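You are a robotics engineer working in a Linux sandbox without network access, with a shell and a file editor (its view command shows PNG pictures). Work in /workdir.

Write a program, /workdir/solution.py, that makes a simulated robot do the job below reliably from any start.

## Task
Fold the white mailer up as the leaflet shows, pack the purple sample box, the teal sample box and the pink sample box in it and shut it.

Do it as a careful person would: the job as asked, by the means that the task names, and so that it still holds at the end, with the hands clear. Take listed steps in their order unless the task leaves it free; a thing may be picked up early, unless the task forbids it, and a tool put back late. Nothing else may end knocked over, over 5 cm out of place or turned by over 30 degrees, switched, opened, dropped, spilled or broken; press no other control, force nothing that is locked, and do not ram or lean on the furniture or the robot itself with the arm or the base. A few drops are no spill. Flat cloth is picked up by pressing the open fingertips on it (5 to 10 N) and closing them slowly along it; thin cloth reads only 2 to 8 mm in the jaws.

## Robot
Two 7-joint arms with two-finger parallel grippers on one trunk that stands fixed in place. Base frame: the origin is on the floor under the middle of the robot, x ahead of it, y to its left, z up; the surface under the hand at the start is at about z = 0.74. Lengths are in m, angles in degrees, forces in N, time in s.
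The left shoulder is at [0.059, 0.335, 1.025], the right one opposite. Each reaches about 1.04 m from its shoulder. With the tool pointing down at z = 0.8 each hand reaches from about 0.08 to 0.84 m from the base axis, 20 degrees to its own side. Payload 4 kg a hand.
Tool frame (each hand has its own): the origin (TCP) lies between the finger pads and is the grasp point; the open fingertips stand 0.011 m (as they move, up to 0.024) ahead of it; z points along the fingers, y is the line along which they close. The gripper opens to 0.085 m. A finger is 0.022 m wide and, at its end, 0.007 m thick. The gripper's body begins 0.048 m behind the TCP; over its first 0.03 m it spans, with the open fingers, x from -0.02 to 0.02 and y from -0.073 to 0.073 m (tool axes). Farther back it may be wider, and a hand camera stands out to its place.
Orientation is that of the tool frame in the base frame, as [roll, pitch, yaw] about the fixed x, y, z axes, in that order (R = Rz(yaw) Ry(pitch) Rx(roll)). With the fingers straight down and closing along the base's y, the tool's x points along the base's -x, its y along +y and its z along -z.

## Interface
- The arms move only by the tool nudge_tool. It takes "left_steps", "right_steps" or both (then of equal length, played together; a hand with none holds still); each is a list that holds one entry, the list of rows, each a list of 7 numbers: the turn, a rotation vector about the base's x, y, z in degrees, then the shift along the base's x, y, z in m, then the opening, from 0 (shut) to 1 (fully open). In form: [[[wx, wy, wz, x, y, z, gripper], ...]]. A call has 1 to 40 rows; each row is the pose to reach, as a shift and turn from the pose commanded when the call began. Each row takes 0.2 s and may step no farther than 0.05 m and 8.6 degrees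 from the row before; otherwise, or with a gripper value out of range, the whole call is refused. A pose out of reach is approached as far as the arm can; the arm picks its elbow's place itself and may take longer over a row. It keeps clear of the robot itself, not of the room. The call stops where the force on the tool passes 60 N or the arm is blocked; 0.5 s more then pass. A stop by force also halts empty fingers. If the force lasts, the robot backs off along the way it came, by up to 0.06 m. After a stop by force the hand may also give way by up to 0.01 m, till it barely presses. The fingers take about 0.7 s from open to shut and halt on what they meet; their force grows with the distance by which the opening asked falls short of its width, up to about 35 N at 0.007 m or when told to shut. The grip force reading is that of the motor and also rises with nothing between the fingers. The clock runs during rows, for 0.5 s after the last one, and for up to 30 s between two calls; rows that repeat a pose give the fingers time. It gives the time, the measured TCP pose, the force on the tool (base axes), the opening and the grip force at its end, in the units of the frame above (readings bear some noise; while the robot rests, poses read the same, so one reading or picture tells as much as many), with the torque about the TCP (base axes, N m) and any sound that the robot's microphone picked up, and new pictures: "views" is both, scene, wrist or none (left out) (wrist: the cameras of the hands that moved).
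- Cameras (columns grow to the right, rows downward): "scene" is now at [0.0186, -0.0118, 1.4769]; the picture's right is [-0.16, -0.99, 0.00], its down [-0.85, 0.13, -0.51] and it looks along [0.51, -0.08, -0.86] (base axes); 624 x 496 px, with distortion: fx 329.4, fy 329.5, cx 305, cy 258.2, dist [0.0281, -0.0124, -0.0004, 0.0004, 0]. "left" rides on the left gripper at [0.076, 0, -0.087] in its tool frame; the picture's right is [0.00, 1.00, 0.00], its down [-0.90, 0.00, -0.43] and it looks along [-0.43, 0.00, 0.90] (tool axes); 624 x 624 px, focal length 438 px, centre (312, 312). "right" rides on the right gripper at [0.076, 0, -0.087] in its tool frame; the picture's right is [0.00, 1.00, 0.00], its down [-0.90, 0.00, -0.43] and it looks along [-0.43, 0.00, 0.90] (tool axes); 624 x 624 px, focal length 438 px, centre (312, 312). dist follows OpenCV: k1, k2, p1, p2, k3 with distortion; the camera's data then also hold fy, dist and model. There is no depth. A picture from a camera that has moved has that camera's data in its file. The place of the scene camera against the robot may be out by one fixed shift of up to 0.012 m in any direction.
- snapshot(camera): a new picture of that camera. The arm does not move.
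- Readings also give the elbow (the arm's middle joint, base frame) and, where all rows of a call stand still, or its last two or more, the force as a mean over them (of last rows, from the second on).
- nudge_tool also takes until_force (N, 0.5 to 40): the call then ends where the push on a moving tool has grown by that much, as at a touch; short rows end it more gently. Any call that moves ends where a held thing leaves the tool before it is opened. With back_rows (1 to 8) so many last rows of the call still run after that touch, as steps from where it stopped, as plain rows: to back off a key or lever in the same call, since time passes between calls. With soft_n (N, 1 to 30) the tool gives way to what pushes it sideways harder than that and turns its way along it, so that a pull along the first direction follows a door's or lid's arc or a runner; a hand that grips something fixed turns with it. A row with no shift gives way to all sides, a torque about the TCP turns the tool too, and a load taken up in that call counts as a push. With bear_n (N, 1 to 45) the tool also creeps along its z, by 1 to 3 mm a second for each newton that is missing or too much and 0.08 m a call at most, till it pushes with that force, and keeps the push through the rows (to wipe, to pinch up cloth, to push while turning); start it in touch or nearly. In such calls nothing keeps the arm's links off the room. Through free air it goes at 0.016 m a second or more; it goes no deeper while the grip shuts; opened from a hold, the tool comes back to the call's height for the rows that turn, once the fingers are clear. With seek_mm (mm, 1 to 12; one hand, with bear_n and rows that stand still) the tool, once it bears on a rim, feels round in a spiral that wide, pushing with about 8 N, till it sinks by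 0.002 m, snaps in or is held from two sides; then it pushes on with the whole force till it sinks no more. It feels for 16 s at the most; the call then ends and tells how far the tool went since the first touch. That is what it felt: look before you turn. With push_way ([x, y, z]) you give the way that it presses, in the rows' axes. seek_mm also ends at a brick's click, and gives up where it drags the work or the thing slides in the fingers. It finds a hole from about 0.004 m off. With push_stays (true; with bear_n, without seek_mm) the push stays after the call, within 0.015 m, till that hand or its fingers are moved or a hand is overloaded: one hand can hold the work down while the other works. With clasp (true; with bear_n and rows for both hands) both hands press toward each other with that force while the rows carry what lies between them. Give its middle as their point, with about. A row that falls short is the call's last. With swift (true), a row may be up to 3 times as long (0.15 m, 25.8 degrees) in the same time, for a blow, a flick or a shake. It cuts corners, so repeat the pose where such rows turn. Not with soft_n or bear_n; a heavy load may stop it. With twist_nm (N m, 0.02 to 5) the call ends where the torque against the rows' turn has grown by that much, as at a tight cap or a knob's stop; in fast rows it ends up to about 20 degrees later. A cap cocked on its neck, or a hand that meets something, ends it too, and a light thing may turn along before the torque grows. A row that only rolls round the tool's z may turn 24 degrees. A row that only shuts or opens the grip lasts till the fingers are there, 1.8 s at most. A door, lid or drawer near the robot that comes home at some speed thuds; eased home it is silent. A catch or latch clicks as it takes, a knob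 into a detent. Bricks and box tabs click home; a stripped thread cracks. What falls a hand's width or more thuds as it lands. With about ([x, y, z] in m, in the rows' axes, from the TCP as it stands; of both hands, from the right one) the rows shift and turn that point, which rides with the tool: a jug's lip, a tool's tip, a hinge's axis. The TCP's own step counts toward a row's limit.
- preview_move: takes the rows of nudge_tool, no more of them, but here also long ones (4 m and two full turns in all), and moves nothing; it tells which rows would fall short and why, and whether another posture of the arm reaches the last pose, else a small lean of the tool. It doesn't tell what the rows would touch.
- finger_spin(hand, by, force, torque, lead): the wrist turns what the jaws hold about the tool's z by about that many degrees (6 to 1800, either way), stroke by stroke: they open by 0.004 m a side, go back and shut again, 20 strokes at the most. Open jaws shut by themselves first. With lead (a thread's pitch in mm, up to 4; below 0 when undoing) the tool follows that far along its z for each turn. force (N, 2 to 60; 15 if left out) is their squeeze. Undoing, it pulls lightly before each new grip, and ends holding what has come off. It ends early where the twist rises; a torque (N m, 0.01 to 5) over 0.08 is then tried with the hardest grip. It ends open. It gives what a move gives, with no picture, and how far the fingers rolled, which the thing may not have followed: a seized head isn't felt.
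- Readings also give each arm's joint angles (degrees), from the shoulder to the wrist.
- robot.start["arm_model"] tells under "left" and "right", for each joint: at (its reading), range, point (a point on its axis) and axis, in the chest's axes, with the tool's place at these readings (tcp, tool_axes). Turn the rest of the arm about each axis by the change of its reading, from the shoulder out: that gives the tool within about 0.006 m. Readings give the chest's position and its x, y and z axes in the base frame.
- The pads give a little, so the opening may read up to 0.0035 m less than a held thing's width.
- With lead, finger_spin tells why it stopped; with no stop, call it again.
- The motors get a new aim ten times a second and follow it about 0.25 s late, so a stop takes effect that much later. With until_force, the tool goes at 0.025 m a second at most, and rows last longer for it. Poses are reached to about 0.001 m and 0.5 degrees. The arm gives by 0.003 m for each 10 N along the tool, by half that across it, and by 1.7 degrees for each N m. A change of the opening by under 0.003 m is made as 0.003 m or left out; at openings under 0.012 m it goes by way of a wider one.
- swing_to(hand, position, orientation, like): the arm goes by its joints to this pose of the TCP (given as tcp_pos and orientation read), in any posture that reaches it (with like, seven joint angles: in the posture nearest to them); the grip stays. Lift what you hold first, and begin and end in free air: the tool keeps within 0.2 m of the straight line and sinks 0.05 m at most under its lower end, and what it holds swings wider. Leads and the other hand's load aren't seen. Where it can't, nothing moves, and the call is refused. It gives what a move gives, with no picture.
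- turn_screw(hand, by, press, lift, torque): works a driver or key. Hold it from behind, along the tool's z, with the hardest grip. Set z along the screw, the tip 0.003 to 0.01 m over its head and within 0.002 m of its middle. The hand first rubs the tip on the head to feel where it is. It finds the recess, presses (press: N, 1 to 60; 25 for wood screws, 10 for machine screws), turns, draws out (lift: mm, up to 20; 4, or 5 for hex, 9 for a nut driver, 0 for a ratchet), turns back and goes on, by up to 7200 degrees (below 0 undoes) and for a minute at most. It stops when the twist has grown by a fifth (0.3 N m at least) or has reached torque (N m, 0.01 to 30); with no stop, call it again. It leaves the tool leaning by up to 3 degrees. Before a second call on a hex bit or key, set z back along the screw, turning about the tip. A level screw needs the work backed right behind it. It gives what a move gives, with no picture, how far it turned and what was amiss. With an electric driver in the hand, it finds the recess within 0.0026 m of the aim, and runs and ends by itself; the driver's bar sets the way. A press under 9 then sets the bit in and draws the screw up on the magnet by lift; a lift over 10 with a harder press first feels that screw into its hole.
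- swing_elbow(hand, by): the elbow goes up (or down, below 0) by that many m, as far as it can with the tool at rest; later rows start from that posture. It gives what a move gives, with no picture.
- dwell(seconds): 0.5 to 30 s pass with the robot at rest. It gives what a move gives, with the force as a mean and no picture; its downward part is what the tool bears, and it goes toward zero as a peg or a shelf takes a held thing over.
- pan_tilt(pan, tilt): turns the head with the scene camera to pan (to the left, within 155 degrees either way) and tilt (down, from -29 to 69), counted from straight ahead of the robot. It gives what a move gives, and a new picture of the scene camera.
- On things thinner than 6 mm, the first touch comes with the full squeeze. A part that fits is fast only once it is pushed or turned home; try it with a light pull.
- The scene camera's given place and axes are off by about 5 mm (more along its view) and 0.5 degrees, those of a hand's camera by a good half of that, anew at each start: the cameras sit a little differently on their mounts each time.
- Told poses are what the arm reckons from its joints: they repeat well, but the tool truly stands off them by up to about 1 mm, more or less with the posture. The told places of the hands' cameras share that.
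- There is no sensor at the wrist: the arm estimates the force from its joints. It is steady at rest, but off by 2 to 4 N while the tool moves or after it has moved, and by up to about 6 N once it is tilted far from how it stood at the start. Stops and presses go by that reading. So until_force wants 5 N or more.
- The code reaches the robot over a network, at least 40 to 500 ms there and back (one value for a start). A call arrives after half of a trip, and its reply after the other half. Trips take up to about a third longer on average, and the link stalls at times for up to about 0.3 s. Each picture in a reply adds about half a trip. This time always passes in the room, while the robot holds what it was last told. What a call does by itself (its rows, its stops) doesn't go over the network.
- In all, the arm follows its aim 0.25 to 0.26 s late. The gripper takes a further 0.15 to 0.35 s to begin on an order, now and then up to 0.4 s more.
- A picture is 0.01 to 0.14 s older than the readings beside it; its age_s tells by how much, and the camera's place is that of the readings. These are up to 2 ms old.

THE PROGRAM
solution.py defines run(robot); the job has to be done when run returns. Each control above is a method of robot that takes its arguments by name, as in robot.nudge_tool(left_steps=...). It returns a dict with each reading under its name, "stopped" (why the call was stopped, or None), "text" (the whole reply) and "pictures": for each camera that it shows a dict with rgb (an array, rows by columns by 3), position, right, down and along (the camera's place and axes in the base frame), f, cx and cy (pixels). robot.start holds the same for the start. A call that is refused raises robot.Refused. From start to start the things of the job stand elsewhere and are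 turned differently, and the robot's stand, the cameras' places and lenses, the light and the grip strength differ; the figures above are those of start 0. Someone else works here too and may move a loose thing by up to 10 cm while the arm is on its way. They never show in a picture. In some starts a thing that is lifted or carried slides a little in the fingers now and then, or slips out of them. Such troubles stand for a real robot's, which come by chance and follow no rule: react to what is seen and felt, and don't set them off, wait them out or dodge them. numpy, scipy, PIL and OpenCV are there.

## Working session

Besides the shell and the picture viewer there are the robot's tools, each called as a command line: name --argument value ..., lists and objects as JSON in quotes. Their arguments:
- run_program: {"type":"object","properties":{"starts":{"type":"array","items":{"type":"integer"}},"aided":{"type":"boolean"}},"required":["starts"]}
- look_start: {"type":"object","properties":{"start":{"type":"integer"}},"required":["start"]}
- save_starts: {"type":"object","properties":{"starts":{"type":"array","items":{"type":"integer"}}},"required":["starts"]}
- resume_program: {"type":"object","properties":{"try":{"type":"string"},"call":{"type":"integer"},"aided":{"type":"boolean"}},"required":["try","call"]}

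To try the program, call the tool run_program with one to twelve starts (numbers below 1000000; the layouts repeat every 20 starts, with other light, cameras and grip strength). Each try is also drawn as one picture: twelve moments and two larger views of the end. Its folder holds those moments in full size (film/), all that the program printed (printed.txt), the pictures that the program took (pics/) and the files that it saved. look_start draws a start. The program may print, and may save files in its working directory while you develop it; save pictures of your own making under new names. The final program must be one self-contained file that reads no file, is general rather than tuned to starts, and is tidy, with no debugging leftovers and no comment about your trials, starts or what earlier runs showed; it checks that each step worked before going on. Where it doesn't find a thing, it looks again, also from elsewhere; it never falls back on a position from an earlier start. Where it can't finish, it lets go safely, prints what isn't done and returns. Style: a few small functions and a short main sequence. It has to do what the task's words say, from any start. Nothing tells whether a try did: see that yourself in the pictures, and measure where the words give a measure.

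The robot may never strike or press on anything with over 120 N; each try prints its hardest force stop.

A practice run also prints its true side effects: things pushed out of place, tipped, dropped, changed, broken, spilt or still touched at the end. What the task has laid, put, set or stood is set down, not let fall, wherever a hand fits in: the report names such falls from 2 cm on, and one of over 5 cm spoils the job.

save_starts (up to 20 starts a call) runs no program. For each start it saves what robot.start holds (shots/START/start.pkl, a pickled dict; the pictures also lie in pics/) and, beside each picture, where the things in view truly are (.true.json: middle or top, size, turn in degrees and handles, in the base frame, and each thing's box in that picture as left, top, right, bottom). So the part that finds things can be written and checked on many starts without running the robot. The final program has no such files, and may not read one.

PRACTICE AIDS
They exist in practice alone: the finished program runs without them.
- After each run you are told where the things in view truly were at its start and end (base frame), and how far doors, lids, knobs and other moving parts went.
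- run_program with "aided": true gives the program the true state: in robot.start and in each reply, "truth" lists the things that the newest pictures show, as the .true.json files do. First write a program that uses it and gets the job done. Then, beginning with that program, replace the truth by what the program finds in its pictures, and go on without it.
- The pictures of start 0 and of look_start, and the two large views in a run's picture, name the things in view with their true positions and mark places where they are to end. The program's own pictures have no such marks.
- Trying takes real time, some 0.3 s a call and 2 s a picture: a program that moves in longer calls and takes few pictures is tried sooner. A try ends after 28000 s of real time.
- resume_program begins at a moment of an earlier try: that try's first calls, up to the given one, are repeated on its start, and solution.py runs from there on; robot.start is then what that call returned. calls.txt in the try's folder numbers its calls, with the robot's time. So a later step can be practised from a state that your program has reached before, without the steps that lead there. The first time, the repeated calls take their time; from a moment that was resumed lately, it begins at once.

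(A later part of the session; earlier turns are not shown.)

run_program --starts '[102,123,144,165,186,211,232]'

```text
start 102: the program ran to its end; ended at 1557 s after 619 calls; force stops 0; side effects: none; picture: runs/084_start102/film.png
truly, at the start (base frame, m): white mailer middle [0.563, 0.008, 0.741], turned -74.0 degrees; purple sample box middle [0.797, 0.233, 0.748], turned 76.0 degrees; white mailer inside top [0.566, 0.009, 0.743], turned -74.0 degrees; teal sample box middle [0.698, 0.267, 0.748], turned -164.0 degrees; pink sample box middle [0.658, -0.263, 0.748], turned 46.0 degrees; white mailer right front ear middle [0.51, -0.121, 0.741], turned to -0.0 degrees (shut 90.0, open 0.0); white mailer left inner wall middle [0.51, 0.19, 0.741], turned to 0.0 degrees (shut 90.0, open 0.0); white mailer right wall top middle [0.606, -0.14, 0.741], turned to 0.0 degrees (shut 90.0, open 0.0); white mailer right outer wall middle [0.596, -0.107, 0.741], turned to -0.0 degrees (shut 90.0, open 0.0); white mailer left wall top middle [0.52, 0.157, 0.741], turned to 0.0 degrees (shut 90.0, open 0.0); white mailer right inner wall middle [0.615, -0.173, 0.741], turned to 0.0 degrees (shut 90.0, open 0.0); white mailer left outer wall middle [0.529, 0.124, 0.741], turned to -0.0 degrees (shut 90.0, open 0.0); white mailer front wall middle [0.478, -0.016, 0.741], turned to 0.0 degrees (shut 90.0, open 0.0); white mailer left front ear middle [0.449, 0.09, 0.741], turned to -0.0 degrees (shut 90.0, open 0.0); white mailer left back ear middle [0.615, 0.138, 0.741], turned to 0.0 degrees (shut 90.0, open 0.0); white mailer right back ear middle [0.676, -0.073, 0.741], turned to 0.0 degrees (shut 90.0, open 0.0)
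truly, at the end (base frame, m): white mailer left wall top middle [0.536, 0.093, 0.804], turned to 92.5 degrees (shut 90.0, open 0.0); white mailer right wall top middle [0.567, -0.075, 0.804], turned to 92.3 degrees (shut 90.0, open 0.0); white mailer left lid wing middle [0.539, 0.082, 0.78], turned to 97.7 degrees (shut 90.0, open 0.0); white mailer right lid wing middle [0.567, -0.063, 0.78], turned to 97.3 degrees (shut 90.0, open 0.0); white mailer left outer wall middle [0.535, 0.096, 0.773], turned to 89.6 degrees (shut 90.0, open 0.0); white mailer right outer wall middle [0.568, -0.078, 0.773], turned to 89.6 degrees (shut 90.0, open 0.0); white mailer left inner wall middle [0.537, 0.089, 0.773], turned to 86.9 degrees (shut 90.0, open 0.0); white mailer right inner wall middle [0.566, -0.071, 0.773], turned to 87.1 degrees (shut 90.0, open 0.0); white mailer lid middle [0.553, 0.009, 0.803], turned to 91.5 degrees (shut 90.0, open 0.0); white mailer front wall middle [0.496, -0.001, 0.773], turned to 89.5 degrees (shut 90.0, open 0.0); white mailer tuck flap middle [0.499, -0.001, 0.773], turned to 88.0 degrees (shut 90.0, open 0.0); white mailer back wall middle [0.607, 0.019, 0.773], turned to 90.4 degrees (shut 90.0, open 0.0)
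truly, parts that move: white mailer right front ear turns from 90 (shut) to 0 (open) degrees: -0 at the start, -27.8 to 156.1 on the way, 89.5 at the end; white mailer left inner wall turns from 90 (shut) to 0 (open) degrees: 0 at the start, 0 to 110 on the way, 86.9 at the end; white mailer right wall top turns from 90 (shut) to 0 (open) degrees: 0 at the start, -0.7 to 98.2 on the way, 92.3 at the end; white mailer right outer wall turns from 90 (shut) to 0 (open) degrees: -0 at the start, -0.1 to 90.5 on the way, 89.6 at the end; white mailer left wall top turns from 90 (shut) to 0 (open) degrees: 0 at the start, -0.5 to 98.8 on the way, 92.5 at the end; white mailer right inner wall turns from 90 (shut) to 0 (open) degrees: 0 at the start, 0 to 110 on the way, 87.1 at the end; white mailer left outer wall turns from 90 (shut) to 0 (open) degrees: -0 at the start, -0.1 to 90.5 on the way, 89.6 at the end; white mailer front wall turns from 90 (shut) to 0 (open) degrees: 0 at the start, 0 to 148.5 on the way, 89.5 at the end
The mailer is folded, packed and shut.

start 123: the program ran to its end; ended at 1476 s after 581 calls; force stops 0; side effects: none; picture: runs/084_start123/film.png
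truly, at the start (base frame, m): white mailer middle [0.409, -0.047, 0.741], turned -96.0 degrees; purple sample box middle [0.382, 0.246, 0.748], turned 51.0 degrees; white mailer inside top [0.413, -0.047, 0.743], turned -96.0 degrees; teal sample box middle [0.587, 0.142, 0.748], turned -155.0 degrees; pink sample box middle [0.519, -0.257, 0.748], turned -175.0 degrees; white mailer right inner wall middle [0.39, -0.235, 0.741], turned to 0.0 degrees (shut 90.0, open 0.0); white mailer right back ear middle [0.484, -0.165, 0.741], turned to 0.0 degrees (shut 90.0, open 0.0); white mailer right wall top middle [0.393, -0.201, 0.741], turned to 0.0 degrees (shut 90.0, open 0.0); white mailer right outer wall middle [0.397, -0.166, 0.741], turned to -0.0 degrees (shut 90.0, open 0.0); white mailer right lid wing middle [0.573, -0.164, 0.741], turned to 0.0 degrees (shut 90.0, open 0.0); white mailer left inner wall middle [0.428, 0.142, 0.741], turned to 0.0 degrees (shut 90.0, open 0.0); white mailer left wall top middle [0.424, 0.107, 0.741], turned to 0.0 degrees (shut 90.0, open 0.0); white mailer left back ear middle [0.506, 0.054, 0.741], turned to 0.0 degrees (shut 90.0, open 0.0); white mailer left outer wall middle [0.421, 0.073, 0.741], turned to -0.0 degrees (shut 90.0, open 0.0); white mailer right front ear middle [0.311, -0.147, 0.741], turned to -0.0 degrees (shut 90.0, open 0.0); white mailer back wall middle [0.496, -0.055, 0.741], turned to -0.0 degrees (shut 90.0, open 0.0)
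truly, at the end (base frame, m): white mailer right wall top middle [0.404, -0.127, 0.804], turned to 92.6 degrees (shut 90.0, open 0.0); white mailer left wall top middle [0.426, 0.042, 0.804], turned to 92.7 degrees (shut 90.0, open 0.0); white mailer right lid wing middle [0.407, -0.115, 0.78], turned to 99.7 degrees (shut 90.0, open 0.0); white mailer left lid wing middle [0.426, 0.03, 0.779], turned to 97.6 degrees (shut 90.0, open 0.0); white mailer right outer wall middle [0.404, -0.131, 0.773], turned to 89.6 degrees (shut 90.0, open 0.0); white mailer left outer wall middle [0.427, 0.045, 0.773], turned to 89.6 degrees (shut 90.0, open 0.0); white mailer right inner wall middle [0.405, -0.124, 0.773], turned to 86.7 degrees (shut 90.0, open 0.0); white mailer left inner wall middle [0.426, 0.038, 0.773], turned to 86.6 degrees (shut 90.0, open 0.0); white mailer lid middle [0.416, -0.043, 0.803], turned to 91.5 degrees (shut 90.0, open 0.0); white mailer front wall middle [0.359, -0.036, 0.773], turned to 89.6 degrees (shut 90.0, open 0.0); white mailer tuck flap middle [0.362, -0.036, 0.773], turned to 88.1 degrees (shut 90.0, open 0.0); white mailer back wall middle [0.471, -0.05, 0.773], turned to 90.6 degrees (shut 90.0, open 0.0)
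truly, parts that move: white mailer right inner wall turns from 90 (shut) to 0 (open) degrees: 0 at the start, 0 to 105.6 on the way, 86.7 at the end; white mailer right back ear turns from 90 (shut) to 0 (open) degrees: 0 at the start, -1.3 to 145.8 on the way, 89.5 at the end; white mailer right wall top turns from 90 (shut) to 0 (open) degrees: 0 at the start, -0.5 to 97.5 on the way, 92.6 at the end; white mailer right outer wall turns from 90 (shut) to 0 (open) degrees: -0 at the start, -0.1 to 90.6 on the way, 89.6 at the end; white mailer right lid wing turns from 90 (shut) to 0 (open) degrees: 0 at the start, -1.4 to 171.2 on the way, 99.7 at the end; white mailer left inner wall turns from 90 (shut) to 0 (open) degrees: 0 at the start, 0 to 109.9 on the way, 86.6 at the end; white mailer left wall top turns from 90 (shut) to 0 (open) degrees: 0 at the start, -0.6 to 98.8 on the way, 92.7 at the end; white mailer left back ear turns from 90 (shut) to 0 (open) degrees: 0 at the start, -1.9 to 138.9 on the way, 89.5 at the end
The mailer is folded, packed and shut.

start 144: the program ran to its end; ended at 1504 s after 587 calls; force stops 0; side effects: none; picture: runs/084_start144/film.png
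truly, at the start (base frame, m): white mailer middle [0.35, -0.037, 0.741], turned -66.0 degrees; purple sample box middle [0.459, 0.244, 0.748], turned 129.0 degrees; white mailer inside top [0.354, -0.036, 0.743], turned -66.0 degrees; teal sample box middle [0.58, 0.247, 0.748], turned 158.0 degrees; pink sample box middle [0.597, -0.22, 0.748], turned 104.0 degrees; white mailer left lid wing middle [0.469, 0.125, 0.741], turned to 0.0 degrees (shut 90.0, open 0.0); white mailer right inner wall middle [0.427, -0.21, 0.741], turned to 0.0 degrees (shut 90.0, open 0.0); white mailer right wall top middle [0.413, -0.179, 0.741], turned to 0.0 degrees (shut 90.0, open 0.0); white mailer right back ear middle [0.474, -0.103, 0.741], turned to 0.0 degrees (shut 90.0, open 0.0); white mailer left back ear middle [0.385, 0.098, 0.741], turned to 0.0 degrees (shut 90.0, open 0.0); white mailer tuck flap middle [0.585, 0.067, 0.741], turned to -0.0 degrees (shut 90.0, open 0.0); white mailer right outer wall middle [0.399, -0.147, 0.741], turned to -0.0 degrees (shut 90.0, open 0.0); white mailer lid middle [0.509, 0.033, 0.741], turned to -0.0 degrees (shut 90.0, open 0.0); white mailer right lid wing middle [0.55, -0.058, 0.741], turned to 0.0 degrees (shut 90.0, open 0.0); pinch roller middle [0.58, 0.43, 0.751], turned -90.0 degrees; white mailer back wall middle [0.43, -0.002, 0.741], turned to -0.0 degrees (shut 90.0, open 0.0)
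truly, at the end (base frame, m): white mailer middle [0.351, -0.035, 0.741], turned -69.0 degrees; white mailer right wall top middle [0.381, -0.115, 0.804], turned to 93.2 degrees (shut 90.0, open 0.0); white mailer left wall top middle [0.32, 0.044, 0.804], turned to 93.0 degrees (shut 90.0, open 0.0); white mailer left lid wing middle [0.325, 0.035, 0.779], turned to 96.2 degrees (shut 90.0, open 0.0); white mailer right lid wing middle [0.378, -0.103, 0.779], turned to 99.7 degrees (shut 90.0, open 0.0); white mailer right outer wall middle [0.383, -0.118, 0.773], turned to 89.6 degrees (shut 90.0, open 0.0); white mailer left outer wall middle [0.319, 0.047, 0.773], turned to 89.6 degrees (shut 90.0, open 0.0); white mailer right inner wall middle [0.38, -0.111, 0.773], turned to 86.1 degrees (shut 90.0, open 0.0); white mailer left inner wall middle [0.322, 0.041, 0.773], turned to 86.4 degrees (shut 90.0, open 0.0); white mailer lid middle [0.351, -0.035, 0.802], turned to 91.5 degrees (shut 90.0, open 0.0); white mailer front wall middle [0.298, -0.056, 0.773], turned to 89.6 degrees (shut 90.0, open 0.0); white mailer tuck flap middle [0.301, -0.055, 0.772], turned to 88.1 degrees (shut 90.0, open 0.0); white mailer back wall middle [0.403, -0.015, 0.773], turned to 90.8 degrees (shut 90.0, open 0.0)
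truly, parts that move: white mailer left lid wing turns from 90 (shut) to 0 (open) degrees: 0 at the start, 0 to 168 on the way, 96.2 at the end; white mailer right inner wall turns from 90 (shut) to 0 (open) degrees: 0 at the start, 0 to 103.8 on the way, 86.1 at the end; white mailer right wall top turns from 90 (shut) to 0 (open) degrees: 0 at the start, -0.6 to 98.8 on the way, 93.2 at the end; white mailer right back ear turns from 90 (shut) to 0 (open) degrees: 0 at the start, -1.9 to 143 on the way, 89.5 at the end; white mailer left back ear turns from 90 (shut) to 0 (open) degrees: 0 at the start, -1.3 to 143.1 on the way, 89.5 at the end; white mailer tuck flap turns from 90 (shut) to 0 (open) degrees: -0 at the start, -1.2 to 107.3 on the way, 88.1 at the end; white mailer right outer wall turns from 90 (shut) to 0 (open) degrees: -0 at the start, -0.1 to 90.4 on the way, 89.6 at the end; white mailer lid turns from 90 (shut) to 0 (open) degrees: -0 at the start, -5.8 to 91.5 on the way, 91.5 at the end
The mailer is folded, packed and shut.

start 165: the program ran to its end; ended at 1556 s after 590 calls; force stops 0; side effects: none; picture: runs/084_start165/film.png
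truly, at the start (base frame, m): white mailer middle [0.415, -0.044, 0.741], turned -98.0 degrees; purple sample box middle [0.525, 0.21, 0.748], turned -73.0 degrees; white mailer inside top [0.419, -0.045, 0.743], turned -98.0 degrees; teal sample box middle [0.714, 0.06, 0.748], turned -88.0 degrees; pink sample box middle [0.493, -0.244, 0.748], turned -85.0 degrees; white mailer left inner wall middle [0.441, 0.143, 0.741], turned to 0.0 degrees (shut 90.0, open 0.0); white mailer left wall top middle [0.436, 0.109, 0.741], turned to 0.0 degrees (shut 90.0, open 0.0); white mailer right outer wall middle [0.399, -0.163, 0.741], turned to -0.0 degrees (shut 90.0, open 0.0); white mailer right wall top middle [0.395, -0.198, 0.741], turned to -0.0 degrees (shut 90.0, open 0.0); white mailer right back ear middle [0.487, -0.165, 0.741], turned to 0.0 degrees (shut 90.0, open 0.0); white mailer right inner wall middle [0.39, -0.232, 0.741], turned to 0.0 degrees (shut 90.0, open 0.0); white mailer left outer wall middle [0.432, 0.074, 0.741], turned to -0.0 degrees (shut 90.0, open 0.0); white mailer left back ear middle [0.516, 0.053, 0.741], turned to 0.0 degrees (shut 90.0, open 0.0); white mailer right front ear middle [0.315, -0.142, 0.741], turned to -0.0 degrees (shut 90.0, open 0.0); white mailer back wall middle [0.503, -0.056, 0.741], turned to -0.0 degrees (shut 90.0, open 0.0); white mailer left lid wing middle [0.602, 0.032, 0.741], turned to 0.0 degrees (shut 90.0, open 0.0)
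truly, at the end (base frame, m): white mailer left wall top middle [0.432, 0.039, 0.804], turned to 92.6 degrees (shut 90.0, open 0.0); white mailer right wall top middle [0.409, -0.13, 0.804], turned to 92.5 degrees (shut 90.0, open 0.0); white mailer left lid wing middle [0.432, 0.028, 0.78], turned to 98.7 degrees (shut 90.0, open 0.0); white mailer right lid wing middle [0.412, -0.119, 0.78], turned to 97.2 degrees (shut 90.0, open 0.0); white mailer left outer wall middle [0.433, 0.043, 0.773], turned to 89.6 degrees (shut 90.0, open 0.0); white mailer right outer wall middle [0.409, -0.133, 0.773], turned to 89.6 degrees (shut 90.0, open 0.0); white mailer left inner wall middle [0.432, 0.036, 0.773], turned to 86.8 degrees (shut 90.0, open 0.0); white mailer right inner wall middle [0.41, -0.126, 0.773], turned to 86.8 degrees (shut 90.0, open 0.0); white mailer lid middle [0.422, -0.045, 0.803], turned to 91.5 degrees (shut 90.0, open 0.0); white mailer front wall middle [0.365, -0.038, 0.773], turned to 89.6 degrees (shut 90.0, open 0.0); white mailer tuck flap middle [0.368, -0.038, 0.773], turned to 88.0 degrees (shut 90.0, open 0.0); white mailer back wall middle [0.477, -0.053, 0.773], turned to 90.4 degrees (shut 90.0, open 0.0); teal box middle [0.54, -0.42, 0.758], turned -90.0 degrees
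truly, parts that move: white mailer left inner wall turns from 90 (shut) to 0 (open) degrees: 0 at the start, 0 to 110.4 on the way, 86.8 at the end; white mailer left wall top turns from 90 (shut) to 0 (open) degrees: 0 at the start, -0.6 to 98.9 on the way, 92.6 at the end; white mailer right outer wall turns from 90 (shut) to 0 (open) degrees: -0 at the start, -0.1 to 90.5 on the way, 89.6 at the end; white mailer right wall top turns from 90 (shut) to 0 (open) degrees: -0 at the start, -0.5 to 98.9 on the way, 92.5 at the end; white mailer right back ear turns from 90 (shut) to 0 (open) degrees: 0 at the start, -1.3 to 142.4 on the way, 89.5 at the end; white mailer right inner wall turns from 90 (shut) to 0 (open) degrees: 0 at the start, 0 to 106.2 on the way, 86.8 at the end; white mailer left outer wall turns from 90 (shut) to 0 (open) degrees: -0 at the start, -0 to 90.5 on the way, 89.6 at the end; white mailer left back ear turns from 90 (shut) to 0 (open) degrees: 0 at the start, -1.9 to 142.7 on the way, 89.5 at the end
The mailer is folded, packed and shut.

start 186: the program ran to its end; ended at 1480 s after 605 calls; force stops 0; side effects: none; picture: runs/084_start186/film.png
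truly, at the start (base frame, m): white mailer middle [0.336, -0.092, 0.741], turned -73.0 degrees; purple sample box middle [0.507, 0.203, 0.748], turned 55.0 degrees; white mailer inside top [0.34, -0.09, 0.743], turned -73.0 degrees; teal sample box middle [0.652, 0.09, 0.748], turned 107.0 degrees; pink sample box middle [0.547, -0.231, 0.748], turned 115.0 degrees; white mailer right back ear middle [0.451, -0.172, 0.741], turned to 0.0 degrees (shut 90.0, open 0.0); white mailer left lid wing middle [0.475, 0.055, 0.741], turned to 0.0 degrees (shut 90.0, open 0.0); white mailer right lid wing middle [0.533, -0.137, 0.741], turned to 0.0 degrees (shut 90.0, open 0.0); white mailer right wall top middle [0.381, -0.24, 0.741], turned to 0.0 degrees (shut 90.0, open 0.0); white mailer right inner wall middle [0.391, -0.273, 0.741], turned to 0.0 degrees (shut 90.0, open 0.0); white mailer right outer wall middle [0.371, -0.207, 0.741], turned to -0.0 degrees (shut 90.0, open 0.0); white mailer left back ear middle [0.387, 0.039, 0.741], turned to 0.0 degrees (shut 90.0, open 0.0); white mailer back wall middle [0.421, -0.066, 0.741], turned to -0.0 degrees (shut 90.0, open 0.0); white mailer lid middle [0.503, -0.041, 0.741], turned to -0.0 degrees (shut 90.0, open 0.0); white mailer tuck flap middle [0.582, -0.017, 0.741], turned to -0.0 degrees (shut 90.0, open 0.0); pinch roller middle [0.58, 0.43, 0.751], turned -90.0 degrees
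truly, at the end (base frame, m): white mailer right wall top middle [0.359, -0.174, 0.804], turned to 93.4 degrees (shut 90.0, open 0.0); white mailer left wall top middle [0.322, -0.008, 0.804], turned to 92.7 degrees (shut 90.0, open 0.0); white mailer left lid wing middle [0.326, -0.017, 0.78], turned to 94.9 degrees (shut 90.0, open 0.0); white mailer right lid wing middle [0.358, -0.162, 0.78], turned to 100.1 degrees (shut 90.0, open 0.0); white mailer right outer wall middle [0.36, -0.177, 0.773], turned to 89.6 degrees (shut 90.0, open 0.0); white mailer left outer wall middle [0.321, -0.004, 0.773], turned to 89.6 degrees (shut 90.0, open 0.0); white mailer right inner wall middle [0.358, -0.17, 0.773], turned to 85.9 degrees (shut 90.0, open 0.0); white mailer left inner wall middle [0.323, -0.011, 0.773], turned to 86.7 degrees (shut 90.0, open 0.0); white mailer lid middle [0.342, -0.091, 0.803], turned to 91.5 degrees (shut 90.0, open 0.0); white mailer tuck flap middle [0.288, -0.103, 0.773], turned to 88.0 degrees (shut 90.0, open 0.0); white mailer front wall middle [0.285, -0.103, 0.773], turned to 89.6 degrees (shut 90.0, open 0.0); white mailer back wall middle [0.396, -0.079, 0.773], turned to 90.3 degrees (shut 90.0, open 0.0); teal box middle [0.49, -0.52, 0.758], turned -90.0 degrees
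truly, parts that move: white mailer right back ear turns from 90 (shut) to 0 (open) degrees: 0 at the start, -2 to 145 on the way, 89.5 at the end; white mailer left lid wing turns from 90 (shut) to 0 (open) degrees: 0 at the start, 0 to 165.6 on the way, 94.9 at the end; white mailer right lid wing turns from 90 (shut) to 0 (open) degrees: 0 at the start, -1.4 to 172 on the way, 100.1 at the end; white mailer right wall top turns from 90 (shut) to 0 (open) degrees: 0 at the start, -0.6 to 98.3 on the way, 93.4 at the end; white mailer right inner wall turns from 90 (shut) to 0 (open) degrees: 0 at the start, 0 to 99.8 on the way, 85.9 at the end; white mailer right outer wall turns from 90 (shut) to 0 (open) degrees: -0 at the start, -0.1 to 90.5 on the way, 89.6 at the end; white mailer left back ear turns from 90 (shut) to 0 (open) degrees: 0 at the start, -1.3 to 139.3 on the way, 89.5 at the end; white mailer back wall turns from 90 (shut) to 0 (open) degrees: -0 at the start, -0 to 92.5 on the way, 90.3 at the end
The mailer is folded, packed and shut.

start 211: the program ran to its end; ended at 1713 s after 608 calls; force stops 0; side effects: none; picture: runs/084_start211/film.png
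truly, at the start (base frame, m): white mailer middle [0.472, -0.162, 0.741], turned -71.0 degrees; purple sample box middle [0.567, 0.172, 0.748], turned 108.0 degrees; white mailer inside top [0.476, -0.161, 0.743], turned -71.0 degrees; teal sample box middle [0.731, 0.076, 0.748], turned -20.0 degrees; pink sample box middle [0.734, -0.282, 0.748], turned -11.0 degrees; white mailer right front ear middle [0.425, -0.294, 0.741], turned to -0.0 degrees (shut 90.0, open 0.0); white mailer right outer wall middle [0.51, -0.276, 0.741], turned to -0.0 degrees (shut 90.0, open 0.0); white mailer right wall top middle [0.521, -0.309, 0.741], turned to 0.0 degrees (shut 90.0, open 0.0); white mailer right inner wall middle [0.532, -0.342, 0.741], turned to 0.0 degrees (shut 90.0, open 0.0); white mailer front wall middle [0.389, -0.191, 0.741], turned to 0.0 degrees (shut 90.0, open 0.0); white mailer left inner wall middle [0.411, 0.017, 0.741], turned to 0.0 degrees (shut 90.0, open 0.0); white mailer right back ear middle [0.589, -0.239, 0.741], turned to 0.0 degrees (shut 90.0, open 0.0); white mailer left wall top middle [0.422, -0.016, 0.741], turned to 0.0 degrees (shut 90.0, open 0.0); white mailer back wall middle [0.555, -0.134, 0.741], turned to -0.0 degrees (shut 90.0, open 0.0); white mailer left outer wall middle [0.434, -0.049, 0.741], turned to -0.0 degrees (shut 90.0, open 0.0); white mailer left back ear middle [0.519, -0.031, 0.741], turned to 0.0 degrees (shut 90.0, open 0.0)
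truly, at the end (base frame, m): white mailer left wall top middle [0.445, -0.081, 0.804], turned to 92.4 degrees (shut 90.0, open 0.0); white mailer right wall top middle [0.49, -0.245, 0.804], turned to 93.4 degrees (shut 90.0, open 0.0); white mailer left lid wing middle [0.45, -0.091, 0.78], turned to 97.3 degrees (shut 90.0, open 0.0); white mailer right lid wing middle [0.488, -0.233, 0.78], turned to 99.4 degrees (shut 90.0, open 0.0); white mailer left outer wall middle [0.445, -0.077, 0.773], turned to 89.6 degrees (shut 90.0, open 0.0); white mailer right outer wall middle [0.491, -0.248, 0.773], turned to 89.6 degrees (shut 90.0, open 0.0); white mailer left inner wall middle [0.446, -0.084, 0.773], turned to 86.9 degrees (shut 90.0, open 0.0); white mailer right inner wall middle [0.489, -0.241, 0.773], turned to 86.0 degrees (shut 90.0, open 0.0); white mailer lid middle [0.469, -0.163, 0.803], turned to 91.5 degrees (shut 90.0, open 0.0); white mailer front wall middle [0.413, -0.178, 0.773], turned to 89.6 degrees (shut 90.0, open 0.0); white mailer tuck flap middle [0.416, -0.177, 0.773], turned to 88.1 degrees (shut 90.0, open 0.0); white mailer back wall middle [0.522, -0.148, 0.773], turned to 90.5 degrees (shut 90.0, open 0.0); teal box middle [0.59, -0.52, 0.758], turned -90.0 degrees
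truly, parts that move: white mailer right front ear turns from 90 (shut) to 0 (open) degrees: -0 at the start, -36.1 to 154.2 on the way, 89.5 at the end; white mailer right outer wall turns from 90 (shut) to 0 (open) degrees: -0 at the start, -0.1 to 90.4 on the way, 89.6 at the end; white mailer right wall top turns from 90 (shut) to 0 (open) degrees: 0 at the start, -0.5 to 97.6 on the way, 93.4 at the end; white mailer right inner wall turns from 90 (shut) to 0 (open) degrees: 0 at the start, 0 to 108.9 on the way, 86 at the end; white mailer front wall turns from 90 (shut) to 0 (open) degrees: 0 at the start, 0 to 150.8 on the way, 89.6 at the end; white mailer left inner wall turns from 90 (shut) to 0 (open) degrees: 0 at the start, 0 to 108.7 on the way, 86.9 at the end; white mailer right back ear turns from 90 (shut) to 0 (open) degrees: 0 at the start, -1.9 to 143.5 on the way, 89.5 at the end; white mailer left wall top turns from 90 (shut) to 0 (open) degrees: 0 at the start, -0.5 to 98.3 on the way, 92.4 at the end
The mailer is folded, packed and shut.

start 232: the program ran to its end; ended at 1496 s after 596 calls; force stops 0; side effects: none; picture: runs/084_start232/film.png
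truly, at the start (base frame, m): white mailer middle [0.41, 0.168, 0.741], turned -69.0 degrees; purple sample box middle [0.48, 0.426, 0.748], turned 66.0 degrees; white mailer inside top [0.414, 0.169, 0.743], turned -69.0 degrees; teal sample box middle [0.613, 0.431, 0.748], turned -86.0 degrees; pink sample box middle [0.63, -0.02, 0.748], turned -68.0 degrees; white mailer right front ear middle [0.37, 0.034, 0.741], turned to -0.0 degrees (shut 90.0, open 0.0); white mailer right outer wall middle [0.454, 0.056, 0.741], turned to -0.0 degrees (shut 90.0, open 0.0); white mailer right wall top middle [0.467, 0.024, 0.741], turned to 0.0 degrees (shut 90.0, open 0.0); white mailer front wall middle [0.329, 0.136, 0.741], turned to 0.0 degrees (shut 90.0, open 0.0); white mailer right inner wall middle [0.479, -0.008, 0.741], turned to 0.0 degrees (shut 90.0, open 0.0); white mailer right back ear middle [0.531, 0.097, 0.741], turned to 0.0 degrees (shut 90.0, open 0.0); roller bush middle [0.55, 0.67, 0.745], turned -90.0 degrees; white mailer back wall middle [0.493, 0.2, 0.741], turned to -0.0 degrees (shut 90.0, open 0.0); white mailer left front ear middle [0.29, 0.239, 0.741], turned to -0.0 degrees (shut 90.0, open 0.0); white mailer left inner wall middle [0.342, 0.344, 0.741], turned to 0.0 degrees (shut 90.0, open 0.0); pinch roller middle [0.63, 0.63, 0.751], turned -90.0 degrees
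truly, at the end (base frame, m): white mailer left wall top middle [0.379, 0.243, 0.804], turned to 92.8 degrees (shut 90.0, open 0.0); white mailer right wall top middle [0.436, 0.083, 0.804], turned to 92.7 degrees (shut 90.0, open 0.0); white mailer left lid wing middle [0.384, 0.233, 0.779], turned to 98.0 degrees (shut 90.0, open 0.0); white mailer right lid wing middle [0.434, 0.093, 0.779], turned to 95.1 degrees (shut 90.0, open 0.0); white mailer left outer wall middle [0.378, 0.246, 0.773], turned to 89.6 degrees (shut 90.0, open 0.0); white mailer right outer wall middle [0.437, 0.079, 0.773], turned to 89.6 degrees (shut 90.0, open 0.0); white mailer left inner wall middle [0.38, 0.24, 0.773], turned to 86.5 degrees (shut 90.0, open 0.0); white mailer right inner wall middle [0.435, 0.086, 0.773], turned to 86.7 degrees (shut 90.0, open 0.0); white mailer lid middle [0.408, 0.163, 0.802], turned to 91.5 degrees (shut 90.0, open 0.0); white mailer front wall middle [0.354, 0.144, 0.773], turned to 89.5 degrees (shut 90.0, open 0.0); white mailer tuck flap middle [0.357, 0.145, 0.772], turned to 88.1 degrees (shut 90.0, open 0.0); white mailer back wall middle [0.46, 0.182, 0.773], turned to 90.7 degrees (shut 90.0, open 0.0)
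truly, parts that move: white mailer right front ear turns from 90 (shut) to 0 (open) degrees: -0 at the start, -27.7 to 155.8 on the way, 89.5 at the end; white mailer right outer wall turns from 90 (shut) to 0 (open) degrees: -0 at the start, -0.1 to 90.5 on the way, 89.6 at the end; white mailer right wall top turns from 90 (shut) to 0 (open) degrees: 0 at the start, -0.5 to 95.5 on the way, 92.7 at the end; white mailer front wall turns from 90 (shut) to 0 (open) degrees: 0 at the start, 0 to 148.2 on the way, 89.5 at the end; white mailer right inner wall turns from 90 (shut) to 0 (open) degrees: 0 at the start, 0 to 101.4 on the way, 86.7 at the end; white mailer right back ear turns from 90 (shut) to 0 (open) degrees: 0 at the start, -2.1 to 138.8 on the way, 89.5 at the end; white mailer back wall turns from 90 (shut) to 0 (open) degrees: -0 at the start, -0 to 92.4 on the way, 90.7 at the end; white mailer left front ear turns from 90 (shut) to 0 (open) degrees: -0 at the start, -27.7 to 155.5 on the way, 89.5 at the end
The mailer is folded, packed and shut.
```

```bash
cd /workdir && md5sum solution.py && wc -l solution.py && ls runs | tail -12
```

```text
d60be6967c6f2265f50d39da769c47a3  solution.py
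1225 solution.py
082_start41
082_start49
082_start53
082_start67
083_start58
084_start102
084_start123
084_start144
084_start165
084_start186
084_start211
084_start232
```

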